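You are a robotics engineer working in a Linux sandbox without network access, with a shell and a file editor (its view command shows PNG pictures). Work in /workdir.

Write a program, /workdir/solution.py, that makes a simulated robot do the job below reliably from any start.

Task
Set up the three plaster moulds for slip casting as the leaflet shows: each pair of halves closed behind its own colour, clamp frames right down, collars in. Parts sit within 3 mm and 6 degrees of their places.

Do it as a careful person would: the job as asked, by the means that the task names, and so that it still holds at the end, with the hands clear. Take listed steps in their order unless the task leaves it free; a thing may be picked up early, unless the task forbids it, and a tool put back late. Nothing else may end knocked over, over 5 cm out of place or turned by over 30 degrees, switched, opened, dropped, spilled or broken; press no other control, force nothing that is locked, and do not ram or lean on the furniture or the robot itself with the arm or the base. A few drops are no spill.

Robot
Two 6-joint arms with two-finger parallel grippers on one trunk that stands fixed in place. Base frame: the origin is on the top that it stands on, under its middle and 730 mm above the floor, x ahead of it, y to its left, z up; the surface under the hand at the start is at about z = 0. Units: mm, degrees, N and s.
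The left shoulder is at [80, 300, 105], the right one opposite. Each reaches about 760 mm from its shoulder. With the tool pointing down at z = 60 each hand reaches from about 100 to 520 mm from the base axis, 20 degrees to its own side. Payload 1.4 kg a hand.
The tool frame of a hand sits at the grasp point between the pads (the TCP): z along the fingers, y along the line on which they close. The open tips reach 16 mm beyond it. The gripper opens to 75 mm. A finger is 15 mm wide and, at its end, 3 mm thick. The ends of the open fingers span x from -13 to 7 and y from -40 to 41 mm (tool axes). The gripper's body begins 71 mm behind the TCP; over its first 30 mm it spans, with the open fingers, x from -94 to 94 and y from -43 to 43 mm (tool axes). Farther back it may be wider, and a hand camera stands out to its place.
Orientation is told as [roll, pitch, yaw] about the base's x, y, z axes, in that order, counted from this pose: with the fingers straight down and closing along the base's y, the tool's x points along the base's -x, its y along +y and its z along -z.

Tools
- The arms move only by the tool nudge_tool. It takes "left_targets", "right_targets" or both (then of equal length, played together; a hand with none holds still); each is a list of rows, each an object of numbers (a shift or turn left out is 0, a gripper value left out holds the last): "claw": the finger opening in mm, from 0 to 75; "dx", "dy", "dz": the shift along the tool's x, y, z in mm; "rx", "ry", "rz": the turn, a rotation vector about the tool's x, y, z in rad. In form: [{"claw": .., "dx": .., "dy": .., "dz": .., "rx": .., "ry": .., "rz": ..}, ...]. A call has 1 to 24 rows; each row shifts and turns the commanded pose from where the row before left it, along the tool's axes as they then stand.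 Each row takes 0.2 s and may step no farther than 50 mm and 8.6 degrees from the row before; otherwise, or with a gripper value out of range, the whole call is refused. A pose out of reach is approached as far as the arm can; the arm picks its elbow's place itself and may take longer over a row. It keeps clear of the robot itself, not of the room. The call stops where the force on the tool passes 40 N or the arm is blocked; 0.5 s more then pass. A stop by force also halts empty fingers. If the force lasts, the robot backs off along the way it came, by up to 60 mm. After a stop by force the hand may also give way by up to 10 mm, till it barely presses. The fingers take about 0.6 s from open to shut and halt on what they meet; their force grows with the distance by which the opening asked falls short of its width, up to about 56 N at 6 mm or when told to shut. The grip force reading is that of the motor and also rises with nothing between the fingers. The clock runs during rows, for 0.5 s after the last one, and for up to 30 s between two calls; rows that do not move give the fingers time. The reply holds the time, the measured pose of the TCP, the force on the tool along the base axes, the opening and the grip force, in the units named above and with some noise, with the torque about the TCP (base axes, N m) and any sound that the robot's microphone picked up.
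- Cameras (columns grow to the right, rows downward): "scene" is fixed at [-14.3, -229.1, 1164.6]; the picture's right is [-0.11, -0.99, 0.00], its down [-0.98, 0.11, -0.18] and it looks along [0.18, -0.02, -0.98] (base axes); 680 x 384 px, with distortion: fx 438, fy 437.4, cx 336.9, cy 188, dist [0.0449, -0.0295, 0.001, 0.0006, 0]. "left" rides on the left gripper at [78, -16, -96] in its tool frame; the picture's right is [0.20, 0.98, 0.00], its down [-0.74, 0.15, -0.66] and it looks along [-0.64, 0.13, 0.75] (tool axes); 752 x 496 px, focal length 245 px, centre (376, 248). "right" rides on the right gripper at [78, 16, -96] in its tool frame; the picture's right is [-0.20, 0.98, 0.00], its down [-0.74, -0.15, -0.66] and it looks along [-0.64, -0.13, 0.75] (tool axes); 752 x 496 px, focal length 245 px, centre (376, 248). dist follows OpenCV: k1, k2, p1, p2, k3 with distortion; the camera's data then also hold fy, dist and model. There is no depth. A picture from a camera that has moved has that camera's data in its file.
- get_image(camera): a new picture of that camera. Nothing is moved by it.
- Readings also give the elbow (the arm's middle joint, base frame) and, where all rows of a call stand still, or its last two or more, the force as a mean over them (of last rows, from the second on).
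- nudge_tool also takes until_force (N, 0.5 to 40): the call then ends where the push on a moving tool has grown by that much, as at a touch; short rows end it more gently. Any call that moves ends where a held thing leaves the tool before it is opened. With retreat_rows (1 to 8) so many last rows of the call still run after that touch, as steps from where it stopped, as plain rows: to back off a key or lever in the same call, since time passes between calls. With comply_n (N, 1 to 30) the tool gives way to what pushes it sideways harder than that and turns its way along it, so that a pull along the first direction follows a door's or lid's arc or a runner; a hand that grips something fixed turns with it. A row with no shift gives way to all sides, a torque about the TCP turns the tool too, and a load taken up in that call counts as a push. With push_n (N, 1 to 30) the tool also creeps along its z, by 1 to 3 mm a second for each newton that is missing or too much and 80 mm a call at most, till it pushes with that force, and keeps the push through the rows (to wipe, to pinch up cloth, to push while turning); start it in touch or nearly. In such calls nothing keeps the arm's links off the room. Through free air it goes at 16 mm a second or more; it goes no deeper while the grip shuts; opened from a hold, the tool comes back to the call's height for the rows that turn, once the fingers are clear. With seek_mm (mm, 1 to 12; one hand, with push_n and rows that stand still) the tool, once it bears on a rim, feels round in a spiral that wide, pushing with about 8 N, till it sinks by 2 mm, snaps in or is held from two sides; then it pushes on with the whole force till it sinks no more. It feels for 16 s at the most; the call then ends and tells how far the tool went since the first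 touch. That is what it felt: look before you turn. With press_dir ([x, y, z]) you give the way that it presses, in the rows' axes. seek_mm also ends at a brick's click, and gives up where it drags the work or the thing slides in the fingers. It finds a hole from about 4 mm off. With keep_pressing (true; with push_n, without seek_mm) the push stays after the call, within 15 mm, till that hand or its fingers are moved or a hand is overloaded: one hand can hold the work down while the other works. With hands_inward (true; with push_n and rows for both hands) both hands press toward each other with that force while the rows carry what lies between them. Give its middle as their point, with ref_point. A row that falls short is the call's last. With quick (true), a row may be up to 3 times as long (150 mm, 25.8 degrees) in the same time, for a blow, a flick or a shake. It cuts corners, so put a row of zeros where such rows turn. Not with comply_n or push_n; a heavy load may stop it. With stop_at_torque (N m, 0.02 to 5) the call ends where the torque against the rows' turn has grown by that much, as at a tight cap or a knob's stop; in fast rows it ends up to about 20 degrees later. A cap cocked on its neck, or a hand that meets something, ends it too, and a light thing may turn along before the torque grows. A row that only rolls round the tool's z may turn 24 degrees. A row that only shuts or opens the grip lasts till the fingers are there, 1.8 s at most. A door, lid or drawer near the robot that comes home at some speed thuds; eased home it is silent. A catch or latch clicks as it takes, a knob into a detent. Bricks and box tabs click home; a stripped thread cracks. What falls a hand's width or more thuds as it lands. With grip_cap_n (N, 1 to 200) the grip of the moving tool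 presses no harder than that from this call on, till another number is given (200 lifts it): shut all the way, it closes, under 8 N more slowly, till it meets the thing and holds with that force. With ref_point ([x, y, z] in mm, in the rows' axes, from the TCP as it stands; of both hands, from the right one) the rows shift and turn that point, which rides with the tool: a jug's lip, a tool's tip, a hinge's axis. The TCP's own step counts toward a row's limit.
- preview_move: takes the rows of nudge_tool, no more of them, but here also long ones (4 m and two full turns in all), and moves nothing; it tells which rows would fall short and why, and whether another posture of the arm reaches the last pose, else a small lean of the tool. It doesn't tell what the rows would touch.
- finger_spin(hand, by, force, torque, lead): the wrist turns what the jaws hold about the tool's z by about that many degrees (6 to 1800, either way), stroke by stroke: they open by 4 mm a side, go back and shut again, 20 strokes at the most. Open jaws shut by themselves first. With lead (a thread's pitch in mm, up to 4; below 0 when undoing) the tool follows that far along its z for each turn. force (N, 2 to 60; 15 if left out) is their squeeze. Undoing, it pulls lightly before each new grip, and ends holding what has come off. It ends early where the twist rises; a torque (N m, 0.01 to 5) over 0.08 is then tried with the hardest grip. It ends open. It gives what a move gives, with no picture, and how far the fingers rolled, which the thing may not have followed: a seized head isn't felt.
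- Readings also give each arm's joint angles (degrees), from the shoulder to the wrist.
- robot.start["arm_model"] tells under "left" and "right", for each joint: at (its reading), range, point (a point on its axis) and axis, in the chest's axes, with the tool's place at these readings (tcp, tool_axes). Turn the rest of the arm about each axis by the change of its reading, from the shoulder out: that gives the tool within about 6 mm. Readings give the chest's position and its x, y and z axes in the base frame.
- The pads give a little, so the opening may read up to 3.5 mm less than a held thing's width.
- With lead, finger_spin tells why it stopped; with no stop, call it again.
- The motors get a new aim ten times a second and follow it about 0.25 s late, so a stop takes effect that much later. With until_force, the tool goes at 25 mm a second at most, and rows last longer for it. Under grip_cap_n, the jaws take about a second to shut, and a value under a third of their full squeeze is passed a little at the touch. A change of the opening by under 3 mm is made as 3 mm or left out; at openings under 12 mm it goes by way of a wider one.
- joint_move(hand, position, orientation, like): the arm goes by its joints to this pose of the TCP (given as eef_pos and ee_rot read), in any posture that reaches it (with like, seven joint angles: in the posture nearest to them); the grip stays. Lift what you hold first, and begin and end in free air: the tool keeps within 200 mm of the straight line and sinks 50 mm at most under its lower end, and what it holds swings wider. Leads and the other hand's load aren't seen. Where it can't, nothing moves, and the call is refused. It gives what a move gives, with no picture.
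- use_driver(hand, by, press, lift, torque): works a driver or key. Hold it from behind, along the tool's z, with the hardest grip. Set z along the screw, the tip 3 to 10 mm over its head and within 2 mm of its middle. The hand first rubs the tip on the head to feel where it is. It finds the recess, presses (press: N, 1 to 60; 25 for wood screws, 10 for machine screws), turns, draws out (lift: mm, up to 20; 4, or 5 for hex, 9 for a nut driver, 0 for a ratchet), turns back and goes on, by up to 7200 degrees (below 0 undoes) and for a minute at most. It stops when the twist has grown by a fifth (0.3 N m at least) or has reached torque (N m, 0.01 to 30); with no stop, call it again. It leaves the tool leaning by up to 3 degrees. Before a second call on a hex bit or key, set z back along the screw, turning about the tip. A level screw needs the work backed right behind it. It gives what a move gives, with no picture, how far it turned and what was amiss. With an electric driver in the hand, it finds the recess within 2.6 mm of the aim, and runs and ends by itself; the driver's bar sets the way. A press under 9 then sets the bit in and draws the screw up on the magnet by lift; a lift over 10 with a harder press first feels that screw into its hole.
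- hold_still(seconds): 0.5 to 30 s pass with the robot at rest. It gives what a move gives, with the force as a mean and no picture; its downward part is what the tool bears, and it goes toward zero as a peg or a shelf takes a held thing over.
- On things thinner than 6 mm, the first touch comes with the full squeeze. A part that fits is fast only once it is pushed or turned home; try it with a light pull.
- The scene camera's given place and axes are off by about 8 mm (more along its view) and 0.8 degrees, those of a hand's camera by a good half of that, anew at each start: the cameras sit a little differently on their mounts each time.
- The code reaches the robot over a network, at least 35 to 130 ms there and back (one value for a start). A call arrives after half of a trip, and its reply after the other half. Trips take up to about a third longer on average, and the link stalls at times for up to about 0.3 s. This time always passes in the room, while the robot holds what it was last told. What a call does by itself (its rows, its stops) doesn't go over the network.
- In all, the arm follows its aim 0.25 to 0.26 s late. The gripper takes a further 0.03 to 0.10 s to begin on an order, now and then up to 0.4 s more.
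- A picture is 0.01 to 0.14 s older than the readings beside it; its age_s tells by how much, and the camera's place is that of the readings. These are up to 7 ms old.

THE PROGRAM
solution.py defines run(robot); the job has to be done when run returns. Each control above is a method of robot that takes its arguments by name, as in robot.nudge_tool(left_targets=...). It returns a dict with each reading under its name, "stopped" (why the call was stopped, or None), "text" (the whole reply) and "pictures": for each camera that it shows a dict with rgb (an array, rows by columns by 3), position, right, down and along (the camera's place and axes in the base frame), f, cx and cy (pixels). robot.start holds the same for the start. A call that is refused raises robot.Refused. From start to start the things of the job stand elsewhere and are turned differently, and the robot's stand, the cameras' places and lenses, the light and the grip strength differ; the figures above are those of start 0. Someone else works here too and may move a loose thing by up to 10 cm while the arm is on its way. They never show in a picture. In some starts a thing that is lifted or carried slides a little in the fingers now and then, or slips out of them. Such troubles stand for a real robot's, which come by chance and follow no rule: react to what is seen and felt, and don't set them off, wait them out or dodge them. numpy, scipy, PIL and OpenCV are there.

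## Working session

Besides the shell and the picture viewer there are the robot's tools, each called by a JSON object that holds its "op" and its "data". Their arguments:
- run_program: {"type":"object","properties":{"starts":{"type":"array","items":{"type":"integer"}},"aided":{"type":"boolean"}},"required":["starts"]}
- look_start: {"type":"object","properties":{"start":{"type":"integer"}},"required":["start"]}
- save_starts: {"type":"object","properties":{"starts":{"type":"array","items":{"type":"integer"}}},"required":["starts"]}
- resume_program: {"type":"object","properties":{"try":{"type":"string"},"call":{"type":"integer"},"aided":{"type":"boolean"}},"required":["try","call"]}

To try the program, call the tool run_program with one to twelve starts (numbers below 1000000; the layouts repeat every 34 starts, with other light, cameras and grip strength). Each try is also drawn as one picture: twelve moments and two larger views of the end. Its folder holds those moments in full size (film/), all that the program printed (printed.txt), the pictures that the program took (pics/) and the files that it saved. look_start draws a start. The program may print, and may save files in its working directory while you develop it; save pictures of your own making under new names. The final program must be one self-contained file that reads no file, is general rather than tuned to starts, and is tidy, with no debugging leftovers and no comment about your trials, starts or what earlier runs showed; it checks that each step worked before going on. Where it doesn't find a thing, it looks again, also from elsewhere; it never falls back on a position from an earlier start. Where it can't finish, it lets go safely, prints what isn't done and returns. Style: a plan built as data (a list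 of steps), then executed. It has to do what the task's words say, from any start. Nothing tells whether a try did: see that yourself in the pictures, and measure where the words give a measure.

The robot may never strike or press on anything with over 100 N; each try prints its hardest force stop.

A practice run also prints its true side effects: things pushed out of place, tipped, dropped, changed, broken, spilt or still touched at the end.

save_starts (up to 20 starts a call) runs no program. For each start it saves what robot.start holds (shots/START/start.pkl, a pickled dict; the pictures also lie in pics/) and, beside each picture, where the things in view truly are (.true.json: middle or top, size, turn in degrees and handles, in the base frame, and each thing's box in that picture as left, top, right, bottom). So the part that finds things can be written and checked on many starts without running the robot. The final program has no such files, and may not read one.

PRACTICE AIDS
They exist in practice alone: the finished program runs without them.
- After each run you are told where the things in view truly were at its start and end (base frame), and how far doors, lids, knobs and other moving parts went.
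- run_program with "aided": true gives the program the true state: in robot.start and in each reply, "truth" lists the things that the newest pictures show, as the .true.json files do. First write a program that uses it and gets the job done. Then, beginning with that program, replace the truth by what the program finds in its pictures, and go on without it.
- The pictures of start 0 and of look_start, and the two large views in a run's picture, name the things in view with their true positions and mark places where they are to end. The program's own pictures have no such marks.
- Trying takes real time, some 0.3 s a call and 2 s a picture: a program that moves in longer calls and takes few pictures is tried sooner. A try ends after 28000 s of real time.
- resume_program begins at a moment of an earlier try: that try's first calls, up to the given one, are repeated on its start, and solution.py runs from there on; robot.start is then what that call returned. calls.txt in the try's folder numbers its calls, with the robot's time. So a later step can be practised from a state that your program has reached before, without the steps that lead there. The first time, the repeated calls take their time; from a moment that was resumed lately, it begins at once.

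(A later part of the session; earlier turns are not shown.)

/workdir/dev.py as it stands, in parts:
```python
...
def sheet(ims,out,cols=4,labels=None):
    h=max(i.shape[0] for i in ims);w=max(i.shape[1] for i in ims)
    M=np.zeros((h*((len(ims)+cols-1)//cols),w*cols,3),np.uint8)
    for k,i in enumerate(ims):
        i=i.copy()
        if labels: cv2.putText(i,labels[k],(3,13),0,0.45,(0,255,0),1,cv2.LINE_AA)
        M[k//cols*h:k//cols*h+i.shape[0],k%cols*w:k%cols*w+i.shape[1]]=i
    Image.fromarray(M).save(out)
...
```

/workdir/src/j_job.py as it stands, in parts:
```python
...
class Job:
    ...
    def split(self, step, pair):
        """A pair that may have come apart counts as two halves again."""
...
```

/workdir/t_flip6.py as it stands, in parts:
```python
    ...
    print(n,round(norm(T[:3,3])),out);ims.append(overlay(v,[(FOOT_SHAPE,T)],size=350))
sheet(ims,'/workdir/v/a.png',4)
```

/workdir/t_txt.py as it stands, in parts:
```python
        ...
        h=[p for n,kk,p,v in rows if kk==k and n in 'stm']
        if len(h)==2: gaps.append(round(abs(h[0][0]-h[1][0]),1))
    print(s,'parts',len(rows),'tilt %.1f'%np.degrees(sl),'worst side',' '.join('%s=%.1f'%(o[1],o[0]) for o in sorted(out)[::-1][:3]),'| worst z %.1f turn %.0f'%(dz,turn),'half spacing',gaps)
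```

```bash
cd /workdir; cat > ends029.txt <<'E'
307 B 205 26 18 126|F 203 24 31 -144|s 257 -51 61 125|s 272 -72 61 -55|R 264 -62 70 35|C 203 23 113 0|F 265 -61 32 36|t 210 14 73 -55|t 195 34 73 125|R 141 108 82 127|C 264 -62 89 0|F 141 109 31 127|m 133 119 67 126|m 149 98 67 -53|R 203 24 94 -55|C 140 108 101 0
308 B 243 45 18 6|F 243 48 31 96|s 151 37 61 6|s 125 33 61 -173|R 242 48 94 6|C 347 59 101 0|F 348 59 32 7|t 255 49 73 6|t 230 46 73 -174|R 348 60 82 -83|C 243 47 113 0|F 138 35 31 96|m 335 58 67 -174|m 360 61 67 7|R 138 36 70 7|C 139 37 89 0
310 B 287 85 18 -173|F 287 81 31 -173|s 380 95 61 -174|s 405 97 61 7|R 288 81 94 7|C 393 95 89 0|F 183 69 31 97|t 275 80 73 -172|t 300 83 73 8|R 393 97 70 96|C 183 69 101 0|F 392 96 32 -173|m 170 67 67 -174|m 195 70 67 7|R 183 69 82 6|C 287 81 113 0
311 B 271 61 18 -81|F 274 62 31 -171|s 255 178 61 100|s 260 152 61 -80|R 257 165 70 100|C 258 165 89 0|F 292 -43 32 99|t 277 48 73 -81|t 272 74 73 100|R 293 -43 82 -82|C 293 -43 101 0|F 258 165 32 9|m 294 -55 67 -81|m 291 -30 67 98|R 275 61 94 9|C 275 61 113 0
313 B 209 -5 18 50|F 275 77 32 50|s 148 -74 61 50|s 131 -93 61 -130|R 140 -83 70 50|C 275 77 101 0|F 207 -3 31 140|t 215 6 73 50|t 199 -13 73 -130|R 274 77 82 -40|C 139 -84 89 0|F 139 -83 31 49|m 283 86 67 50|m 267 67 67 -130|R 207 -3 94 -40|C 208 -3 113 0
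314 B 233 7 18 170|F 335 -15 32 169|s 349 -18 61 -10|s 323 -13 61 169|R 128 22 82 81|C 337 -16 89 0|F 233 4 31 -10|t 219 7 73 169|t 245 1 73 -11|R 232 4 94 -11|C 231 4 113 0|F 128 24 31 170|m 115 25 67 172|m 141 21 67 -9|R 336 -15 70 -11|C 128 22 101 0
316 B 265 -51 18 -161|F 365 -19 32 19|s 377 -15 61 19|s 354 -23 61 -161|R 167 -89 82 -161|C 366 -19 89 0|F 167 -88 31 -71|t 278 -49 73 20|t 253 -58 73 -160|R 266 -54 94 -70|C 265 -54 113 0|F 267 -53 31 19|m 155 -93 67 -161|m 179 -84 67 19|R 365 -18 70 109|C 166 -90 101 0
317 B 286 -53 18 87|F 278 -158 32 -93|s 278 -144 61 86|s 277 -171 61 -94|R 288 52 82 86|C 288 54 101 0|F 288 51 32 -3|t 284 -40 73 87|t 282 -66 73 -93|R 277 -158 70 -94|C 283 -54 113 0|F 284 -53 31 -93|m 289 65 67 86|m 288 39 67 -94|R 283 -53 94 -3|C 277 -158 89 0
319 B 237 124 18 151|F 143 172 31 151|s 339 63 61 -29|s 316 76 61 151|R 144 172 82 -29|C 328 69 89 0|F 235 122 31 -119|t 225 127 73 151|t 247 115 73 -29|R 236 121 94 -29|C 235 120 113 0|F 327 70 32 -30|m 133 178 67 151|m 155 166 67 -29|R 328 70 70 -29|C 144 172 101 0
320 B 191 -121 18 171|F 189 -124 31 172|s 303 -142 67 -9|s 277 -136 66 171|R 82 -108 76 -9|C 80 -108 95 0|F 85 -108 26 171|t 174 -123 72 170|t 199 -127 74 -10|R 290 -139 76 -9|C 185 -126 113 0|F 292 -139 37 -9|m 70 -106 60 171|m 95 -111 62 -9|R 185 -125 94 -10|C 290 -140 95 0
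322 B 223 97 18 90|F 221 97 31 0|s 221 6 61 90|R 221 -7 70 90|C 220 -8 89 0|t 222 111 73 90|t 220 85 73 -89|R 221 98 94 -90|C 220 203 101 0|F 220 202 31 -180|m 220 215 67 89|m 220 190 67 -91|R 221 203 82 -1|C 221 99 113 0
E
sed -i 's/gaps.append(round(abs(h\[0\]\[0\]-h\[1\]\[0\]),1))/gaps.append(float(round(abs(h[0][0]-h[1][0]),1)))/' t_txt.py; python t_txt.py ends029.txt
```

```text
307 parts 15 tilt -0.0 worst side rR=1.5 rC=1.5 gm=1.4 | worst z 0.5 turn 1 half spacing [25.8, 25.0, 26.4]
308 parts 15 tilt 0.0 worst side rs=2.0 gF=1.3 rF=1.2 | worst z 0.5 turn 1 half spacing [26.3, 25.2, 25.2]
310 parts 15 tilt -0.0 worst side rR=2.1 rC=1.6 rs=1.4 | worst z 0.5 turn 1 half spacing [25.1, 25.2, 25.2]
311 parts 15 tilt 0.0 worst side gR=2.3 gC=2.3 gm=2.1 | worst z 0.5 turn 1 half spacing [26.5, 26.5, 25.2]
313 parts 15 tilt 0.0 worst side rs=1.4 rR=1.3 bC=1.3 | worst z 0.5 turn 1 half spacing [25.5, 24.8, 24.8]
314 parts 15 tilt -0.0 worst side gm=2.0 gR=1.7 gC=1.7 | worst z 0.5 turn 2 half spacing [26.5, 26.6, 26.3]
316 parts 15 tilt -0.0 worst side gC=1.8 bF=1.3 rR=1.3 | worst z 0.5 turn 1 half spacing [24.4, 26.6, 25.6]
317 parts 15 tilt 0.0 worst side gC=2.0 rs=1.4 bC=1.2 | worst z 0.5 turn 1 half spacing [27.0, 26.1, 26.0]
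319 parts 15 tilt -0.0 worst side rC=1.6 rs=1.6 bC=1.5 | worst z 0.5 turn 1 half spacing [26.4, 25.1, 25.1]
320 parts 15 tilt -3.0 worst side bC=2.9 rs=2.8 gC=2.7 | worst z 1.0 turn 1 half spacing [26.6, 25.3, 25.5]
322 parts 13 tilt 0.0 worst side bt=2.5 bC=2.2 rs=1.8 | worst z 0.5 turn 1 half spacing [26.0, 25.0]
```

View /workdir/runs/029_start314/film.png

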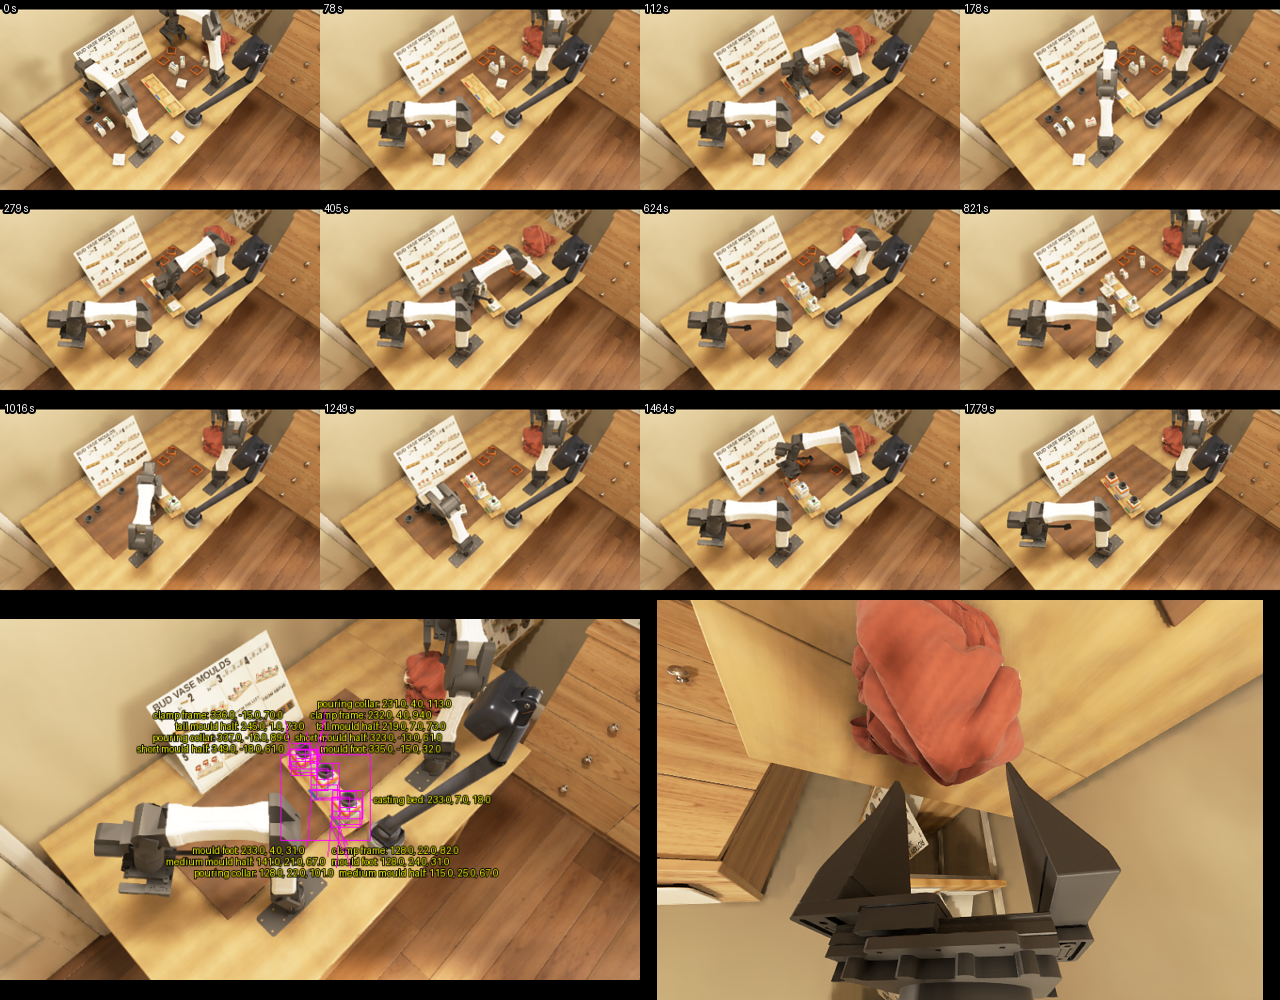

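```bash
cd /workdir; python - <<'E'
import glob,cv2,numpy as np,re
r='/workdir/runs/029_start314'
f=sorted(glob.glob(r+'/film/*.png')); print([x.split('/')[-1] for x in f], cv2.imread(f[0]).shape)
ims=[]
for i in (4,5,6,7,8,9):
    im=cv2.imread(f[i]); h,w=im.shape[:2]; c=im[int(.15*h):int(.75*h),int(.3*w):int(.75*w)]; c=cv2.resize(c,(520,390),interpolation=cv2.INTER_CUBIC); cv2.putText(c,f[i].split('/')[-1],(5,20),0,.7,(255,255,255),2); ims.append(c)
cv2.imwrite('/workdir/v/a.png',np.vstack([np.hstack(ims[:3]),np.hstack(ims[3:])]))
f=sorted(glob.glob('/workdir/runs/029_start322/pics/*.png'),key=lambda s:int(s.split('/')[-1].split('_')[0]))[-8:-4]
ims=[cv2.imread(x) for x in f]
cv2.imwrite('/workdir/v/b.png',np.vstack([np.hstack(ims[i:i+2]) for i in (0,2)])); print(f)
E
awk '$2>560 && $2<720' runs/029_start314/calls.txt | awk '{printf "%s:%s:%s ", $1,$2,substr($4,1,1)}' | cut -c1-1500
```

```text
['00_0s.png', '01_78s.png', '02_112s.png', '03_178s.png', '04_279s.png', '05_405s.png', '06_624s.png', '07_821s.png', '08_1016s.png', '09_1249s.png', '10_1464s.png', '11_1779s.png'] (400, 640, 3)
['/workdir/runs/029_start322/pics/813_left.png', '/workdir/runs/029_start322/pics/817_left.png', '/workdir/runs/029_start322/pics/820_left.png', '/workdir/runs/029_start322/pics/827_right.png']
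384:562.0:n 385:564.0:n 386:564.1:g 387:564.6:p 388:569.6:n 389:569.8:g 390:571.6:n 391:571.7:g 392:573.8:n 393:573.9:g 394:575.2:n 395:576.8:n 396:578.9:n 397:579.0:g 398:583.0:p 399:586.5:n 400:586.6:p 401:586.7:p 402:587.1:p 403:592.6:n 404:595.0:n 405:595.1:g 406:597.2:n 407:597.3:g 408:599.6:n 409:599.7:g 410:601.9:n 411:602.0:g 412:603.8:n 413:603.9:g 414:605.9:n 415:606.0:g 416:608.5:n 417:614.7:p 418:620.1:n 419:621.8:n 420:621.9:g 421:624.1:n 422:624.2:g 423:626.2:n 424:626.4:g 425:628.0:n 426:628.1:g 427:631.0:n 428:633.0:n 429:633.1:g 430:633.5:p 431:639.0:n 432:640.4:n 433:640.5:g 434:642.8:n 435:642.9:g 436:644.5:n 437:644.6:g 438:647.9:n 439:648.0:g 440:651.1:n 441:651.2:g 442:652.6:n 443:654.2:n 444:657.0:n 445:657.1:g 446:660.2:p 447:665.6:n 448:666.7:n 449:666.8:g 450:669.1:n 451:669.2:g 452:671.2:n 453:671.4:g 454:673.9:n 455:674.0:g 456:676.0:n 457:676.1:g 458:677.9:n 459:678.0:g 460:680.5:n 461:682.5:n 462:682.6:g 463:683.6:p 464:689.0:n 465:689.2:g 466:691.3:n 467:691.4:g 468:693.7:n 469:693.8:g 470:695.9:n 471:696.0:g 472:697.7:n 473:697.8:g 474:699.8:n 475:699.9:g 476:701.7:n 477:701.8:g 478:703.6:n 479:703.7:g 480:705.7:n 481:705.8:g 482:707.4:n 483:707.6:g 484:709.4:n 485:709.7:g 486:711.3:n 487:711.4:g 488:713.2:n 489:713.3:g 490:715.0:n 491:715.1:g 492:716.9:n 493:717.0:g 494:718.8:n 495:719.0:g 
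```

View /workdir/v/a.png

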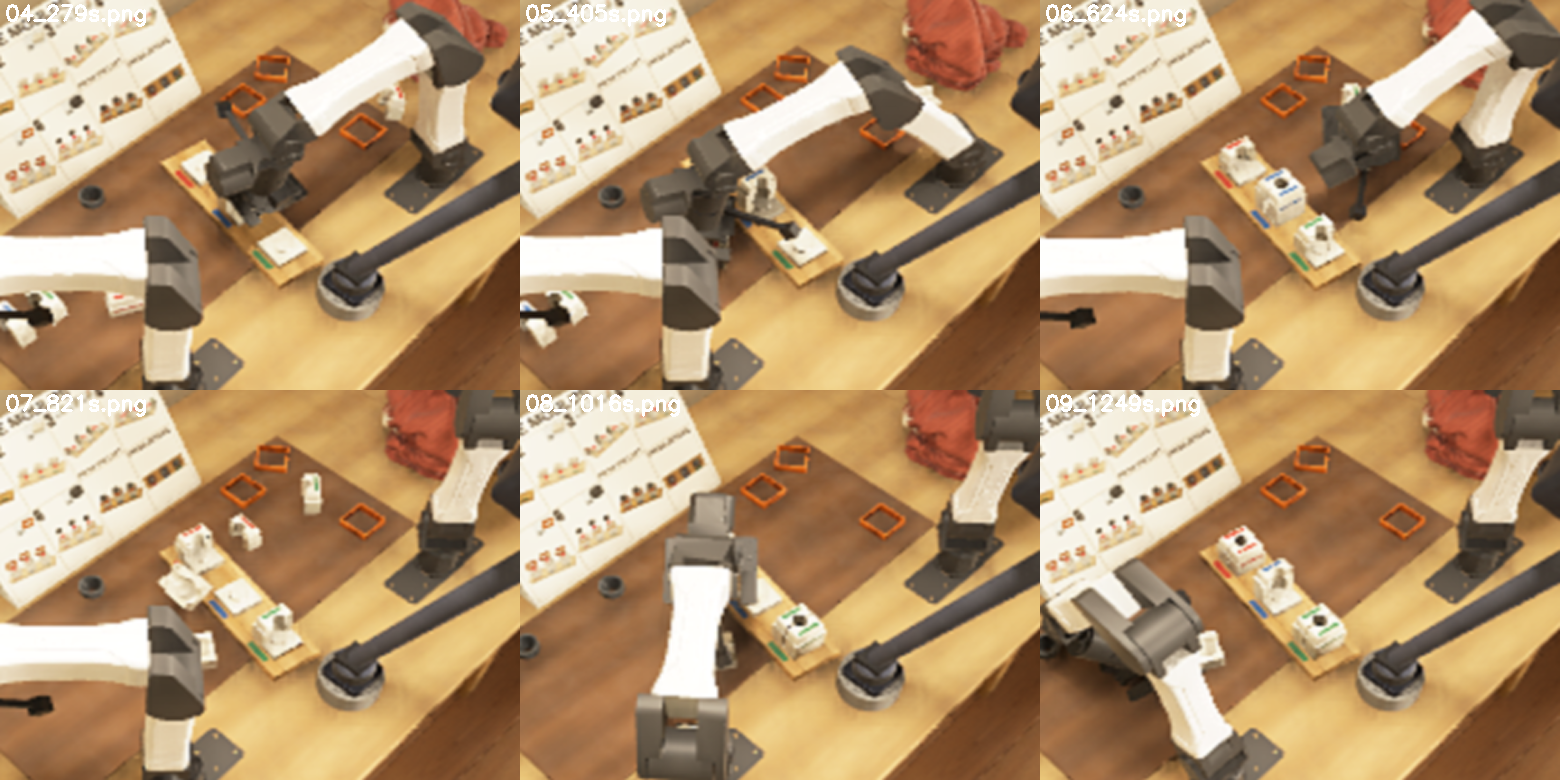

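View /workdir/v/b.png

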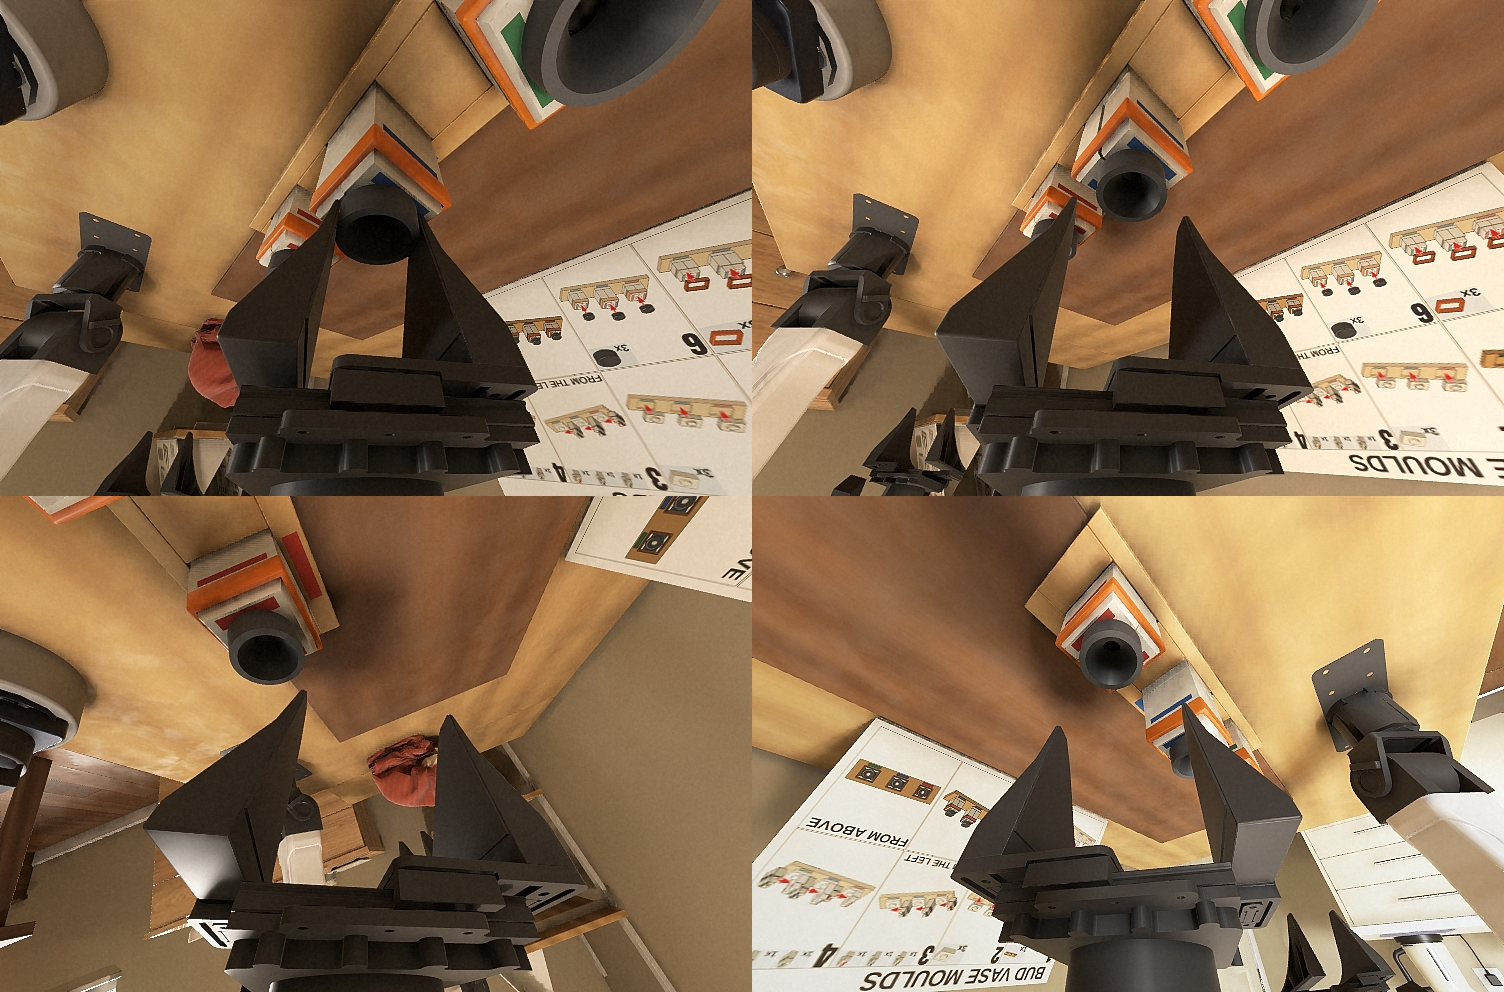

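```bash
cd /workdir; cat > sheet.py <<'E'
# sheet.py RUNDIR t0 t1 [step] [cols] [width]: contact sheet of the program's pictures between two times
import sys,glob,cv2,numpy as np,json
r=sys.argv[1];t0,t1=map(float,sys.argv[2:4]);step=int(sys.argv[4]) if len(sys.argv)>4 else 1
cols=int(sys.argv[5]) if len(sys.argv)>5 else 5; W=int(sys.argv[6]) if len(sys.argv)>6 else 376
calls=[l.split() for l in open(r+'/calls.txt')]
f=sorted(glob.glob(r+'/pics/*.png'),key=lambda s:(int(s.split('/')[-1].split('_')[0]),s))
return_=[]
for x in f:
    j=json.load(open(x[:-4]+'.json')); return_.append((x,j))
print(return_[50]); print(len(calls),len(f),f[-1])
E
python sheet.py runs/029_start314 624 821; ls runs/029_start314/pics/*.png | sed 's/.*\///' | sort -n | sed -n 1,30p | tr '\n' ' '; head -24 runs/029_start314/calls.txt | tr '\n' ';'
```

```text
('runs/029_start314/pics/137_left.png', {'position': [107.5, 176.1, 134.8], 'right': [0.3075, -0.9465, -0.0981], 'down': [-0.5947, -0.2717, 0.7567], 'along': [-0.7429, -0.1743, -0.6464], 'f': 244.6, 'cx': 376.0, 'cy': 248.0, 'age_s': 0.045})
1215 452 runs/029_start314/pics/1276_right.png
000_left.png 000_right.png 000_scene.png 002_left.png 003_right.png 006_left.png 007_right.png 010_left.png 011_right.png 013_left.png 014_right.png 017_left.png 018_right.png 020_left.png 021_right.png 024_left.png 025_right.png 027_left.png 028_right.png 031_left.png 032_right.png 034_left.png 035_right.png 038_left.png 039_right.png 067_right.png 069_right.png 072_right.png 074_right.png 078_right.png 1 2.3 s nudge_tool;2 2.4 s get_image;3 2.5 s get_image;4 5.6 s nudge_tool;5 5.7 s get_image;6 5.8 s get_image;7 10.9 s nudge_tool;8 11.0 s get_image;9 11.1 s get_image;10 13.6 s nudge_tool;11 13.7 s get_image;12 13.8 s get_image;13 16.3 s nudge_tool;14 16.4 s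 get_image;15 16.5 s get_image;16 20.6 s nudge_tool;17 20.7 s get_image;18 20.8 s get_image;19 23.5 s nudge_tool;20 23.6 s get_image;21 23.7 s get_image;22 27.8 s nudge_tool;23 27.9 s get_image;24 28.3 s get_image;
```

```bash
cd /workdir; cat > sheet.py <<'E'
# sheet.py RUNDIR t0 t1 [step] [cols] [width]: contact sheet of the program's pictures between two times
import sys,glob,cv2,numpy as np,json
r=sys.argv[1];t0,t1=map(float,sys.argv[2:4]);step=int(sys.argv[4]) if len(sys.argv)>4 else 1
cols=int(sys.argv[5]) if len(sys.argv)>5 else 5; W=int(sys.argv[6]) if len(sys.argv)>6 else 376
calls=[l.split() for l in open(r+'/calls.txt') if 'get_image' in l]
f=sorted(glob.glob(r+'/pics/*.png'),key=lambda s:(int(s.split('/')[-1].split('_')[0]),s))[3:]
print(len(calls),len(f))
ims=[]
for c,x in [(c,x) for c,x in zip(calls,f) if t0<=float(c[1])<=t1][::step]:
    im=cv2.resize(cv2.imread(x),(W,W*496//752),interpolation=cv2.INTER_AREA); j=json.load(open(x[:-4]+'.json'))
    for col,th in (((0,0,0),3),((255,255,255),1)): cv2.putText(im,f"{c[0]} {c[1]}s {x.split('_')[-1][0]} {[round(v) for v in j['position']]}",(4,im.shape[0]-6),0,.5,col,th)
    ims.append(im)
while len(ims)%cols: ims.append(ims[0]*0)
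cv2.imwrite('/workdir/v/a.png',np.vstack([np.hstack(ims[i:i+cols]) for i in range(0,len(ims),cols)])); print(len(ims))
E
python sheet.py runs/029_start314 620 821 2 6 320
```

```text
449 449
30
```

View /workdir/v/a.png

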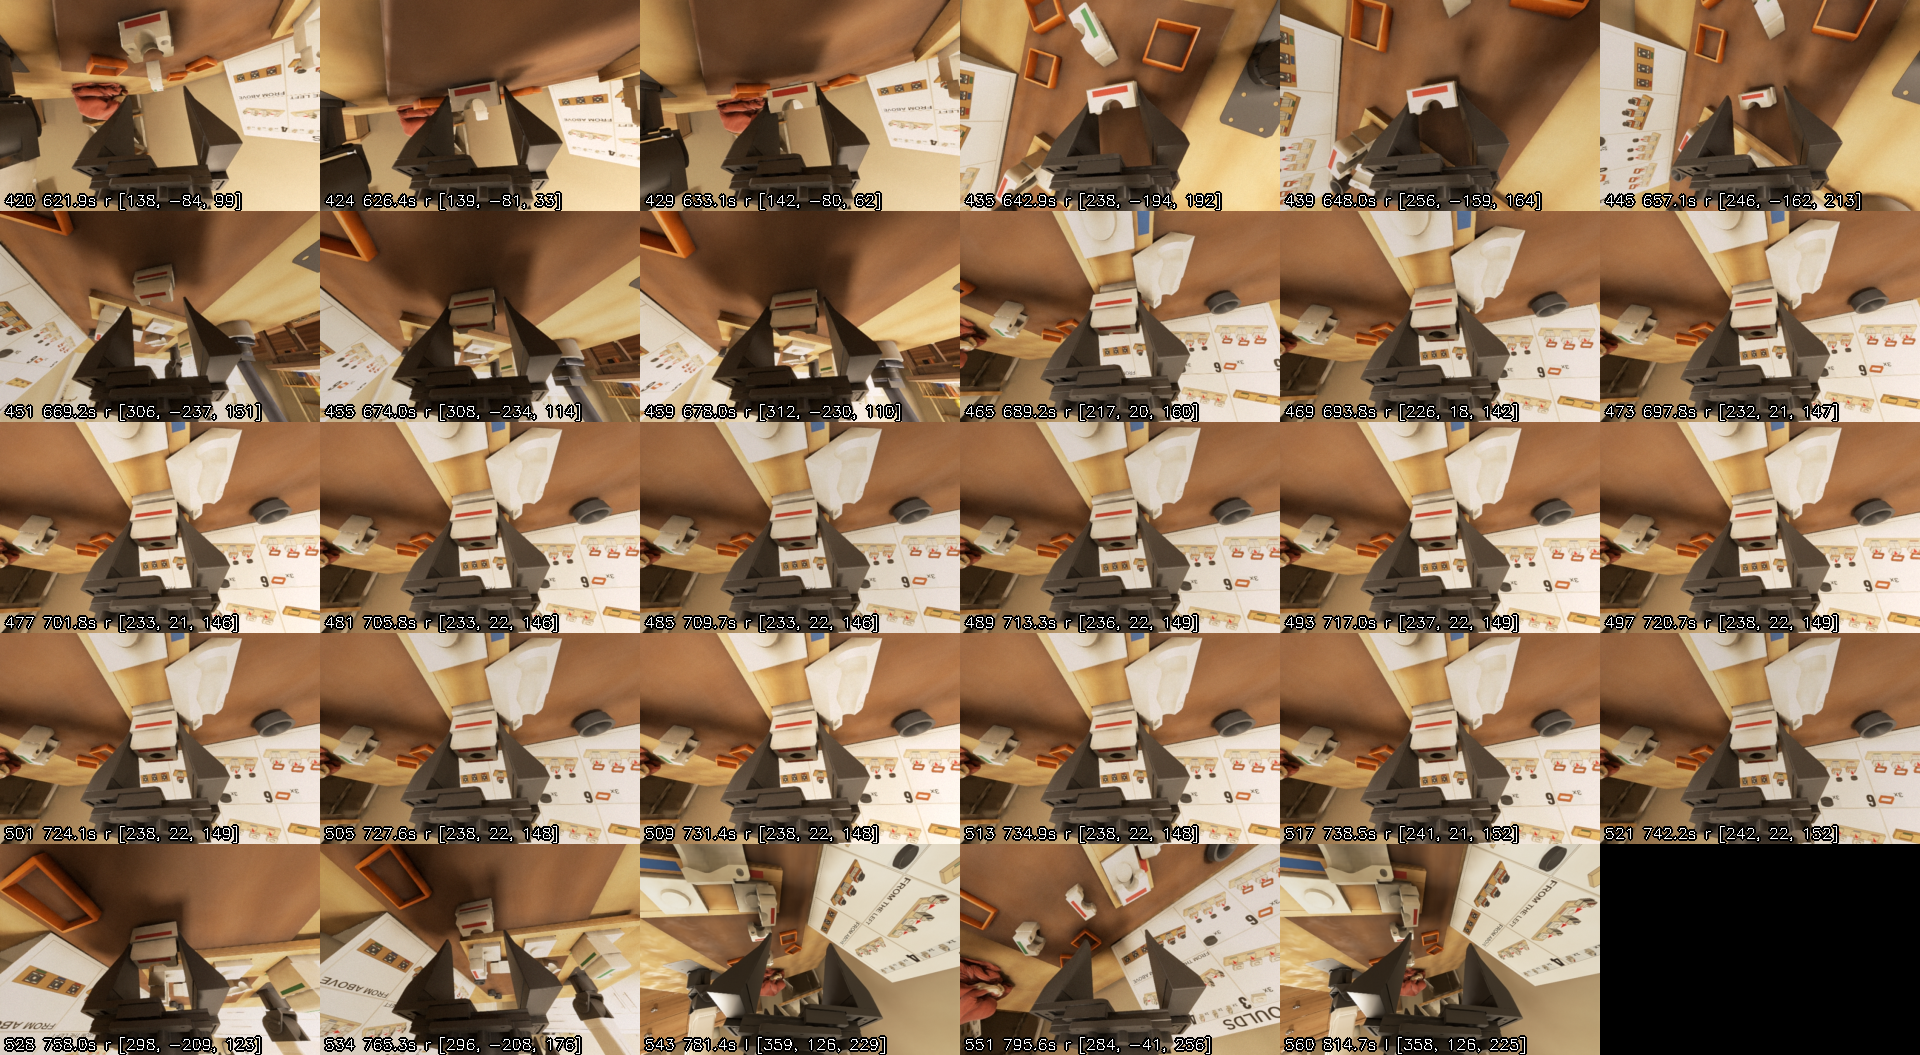

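```bash
cd /workdir; python sheet.py runs/029_start314 600 668 1 5 384; grep -n "^def \|^class \|    def " src/d_arm.py src/g_plan.py src/i_hands.py | cut -c1-140
```

```text
449 449
15
src/d_arm.py:13:def turns(axis, angles):
src/d_arm.py:23:class Linkage:
src/d_arm.py:26:    def __init__(self, model, chest):
src/d_arm.py:43:    def joints(self, reading):
src/d_arm.py:46:    def chain(self, q):
src/d_arm.py:58:    def tool(self, q):
src/d_arm.py:61:    def jacobian(self, q):
src/d_arm.py:68:    def solve(self, tool):
src/d_arm.py:85:    def room(self, q):
src/d_arm.py:90:def as_rows(tools):
src/d_arm.py:95:class Arm:
src/d_arm.py:98:    def __init__(self, robot, hand):
src/d_arm.py:111:    def read(self, reply):
src/d_arm.py:123:    def reach(self, q):
src/d_arm.py:128:    def link(self):
src/d_arm.py:132:    def burden(self, q):
src/d_arm.py:137:    def rows(self, path, stride):
src/d_arm.py:170:    def preview(self, path, claw=None):
src/d_arm.py:181:    def within(self, q):
src/d_arm.py:184:    def learn(self, before, settled, free):
src/d_arm.py:207:def drive(paths, stride=45, claw=None, rest=0, free=True, **options):
src/g_plan.py:8:def surface(solids, spacing):
src/g_plan.py:22:def hand_points(opening):
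src/g_plan.py:31:def shape_points(shape):
src/g_plan.py:39:class Grip:
src/g_plan.py:45:    def opening(self):
src/g_plan.py:49:def grip_at(point, lean, flip, width, cost=0.0, across=Y, up=Z):
src/g_plan.py:56:def half_grips(height):
src/g_plan.py:75:def grips(shape):
src/g_plan.py:92:def overhang(grip, shape, below):
src/g_plan.py:98:def raster(solids, step, heights):
src/g_plan.py:114:class Terrain:
src/g_plan.py:118:    def __init__(self, sight, without=(), resting_arm=None):
src/g_plan.py:119:        def heights(solids):
src/g_plan.py:122:        def placed(things):
src/g_plan.py:141:    def at(self, heights, points):
src/g_plan.py:145:    def cost(self, tools, points):
src/g_plan.py:150:    def spares_arm(self, linkage, postures):
src/g_plan.py:157:def grown(heights, cells):
src/g_plan.py:161:def upward(tools):
src/g_plan.py:167:def raised(tools, by):
src/g_plan.py:173:def reading(world, arm, tools):
src/g_plan.py:179:def headroom(world, arm, postures, points):
src/g_plan.py:190:def shunning(arm, tools):
src/g_plan.py:196:def reach_cost(world, arm, tools, rise):
src/g_plan.py:206:class Move:
src/g_plan.py:217:class Holds:
src/g_plan.py:224:class Router:
src/g_plan.py:231:    def __init__(self, sight, thing, risk, daring=False):
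src/g_plan.py:243:    def reach(self, places, open_=True):
src/g_plan.py:253:    def costs(self, place, terrain, least=15):
src/g_plan.py:269:    def lay_out_stops(self):
src/g_plan.py:292:    def vet(self, holds, hold):
src/g_plan.py:303:    def cheapest(self, last):
src/g_plan.py:312:    def route(self, last):
src/g_plan.py:325:    def stop(self, index):
src/g_plan.py:328:    def refuge(self, move, away=0):
src/g_plan.py:342:    def removal(self):
src/g_plan.py:348:    def search(self, start, end):
src/g_plan.py:369:def aloft(linkage, q, height, inward=1.0):
src/g_plan.py:381:def transits(world, terrain, arm, goal, points, lowest=0):
src/g_plan.py:407:def lookout(linkage, swing, out, height, lean, roll):
src/g_plan.py:415:def viewpoints(world, terrain, spot, count, arms):
src/i_hands.py:5:class Trouble(Exception):
src/i_hands.py:9:class NoWay(Trouble):
src/i_hands.py:13:class Balk(Trouble):
src/i_hands.py:26:def slack(across, height, tilt, yaw):
src/i_hands.py:30:class Load:
src/i_hands.py:34:    def __init__(self, thing, move, held):
src/i_hands.py:39:    def about_bite(self, doubt):
src/i_hands.py:43:    def play(self, scale):
src/i_hands.py:46:    def follow(self, view, things):
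src/i_hands.py:66:class Hands:
src/i_hands.py:69:    def __init__(self, robot):
src/i_hands.py:76:    def clock(self):
src/i_hands.py:79:    def go(self, path, **options):
src/i_hands.py:91:    def travel(self, goal, **options):
src/i_hands.py:104:    def over(self, arm, tool, height):
src/i_hands.py:112:    def permits(self, arm, tool, opening):
src/i_hands.py:119:    def risk(self, arm, tool, opening):
src/i_hands.py:134:    def use(self, arm):
src/i_hands.py:140:    def survey(self):
src/i_hands.py:153:    def views_of(self, spot, count, *first):
src/i_hands.py:162:    def look(self, *first):
src/i_hands.py:179:    def frame(self):
src/i_hands.py:183:    def error(self, goal):
src/i_hands.py:186:    def height(self, goal):
src/i_hands.py:189:    def steer(self, goal, within, drag=0.0, stride=12, rest=3, **options):
src/i_hands.py:203:    def align(self, goal, within, watched, tries=4):
src/i_hands.py:213:    def rise(self, by, **options):
src/i_hands.py:222:    def back_off(self):
src/i_hands.py:231:    def confirm(self, whole, doubt):
src/i_hands.py:250:    def straddle(self, thing, move):
src/i_hands.py:252:        def goal(height=0.0):
src/i_hands.py:255:        def clear():
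src/i_hands.py:277:    def grasp(self, thing, move):
src/i_hands.py:296:    def lift(self):
src/i_hands.py:300:    def let_go(self, grip):
src/i_hands.py:305:    def release(self, place, doubt, base=None):
src/i_hands.py:314:    def bring(self, goal, height):
src/i_hands.py:319:    def jostle(self, things):
src/i_hands.py:325:    def press(self, goal, watched, drag=0.0):
src/i_hands.py:331:    def set_down(self, goal):
src/i_hands.py:345:    def lay_down(self):
src/i_hands.py:354:    def arc(self):
src/i_hands.py:360:    def poise(self, goal, watched, tilt, highest):
src/i_hands.py:362:        def over():
src/i_hands.py:368:    def dip(self, by, watched):
src/i_hands.py:376:    def land(self, goal, within, watched):
src/i_hands.py:389:    def sink(self, goal, depth, watched):
src/i_hands.py:407:    def insert(self, goal, depth, watched, tries):
src/i_hands.py:419:    def centre(self, goal, watched):
```

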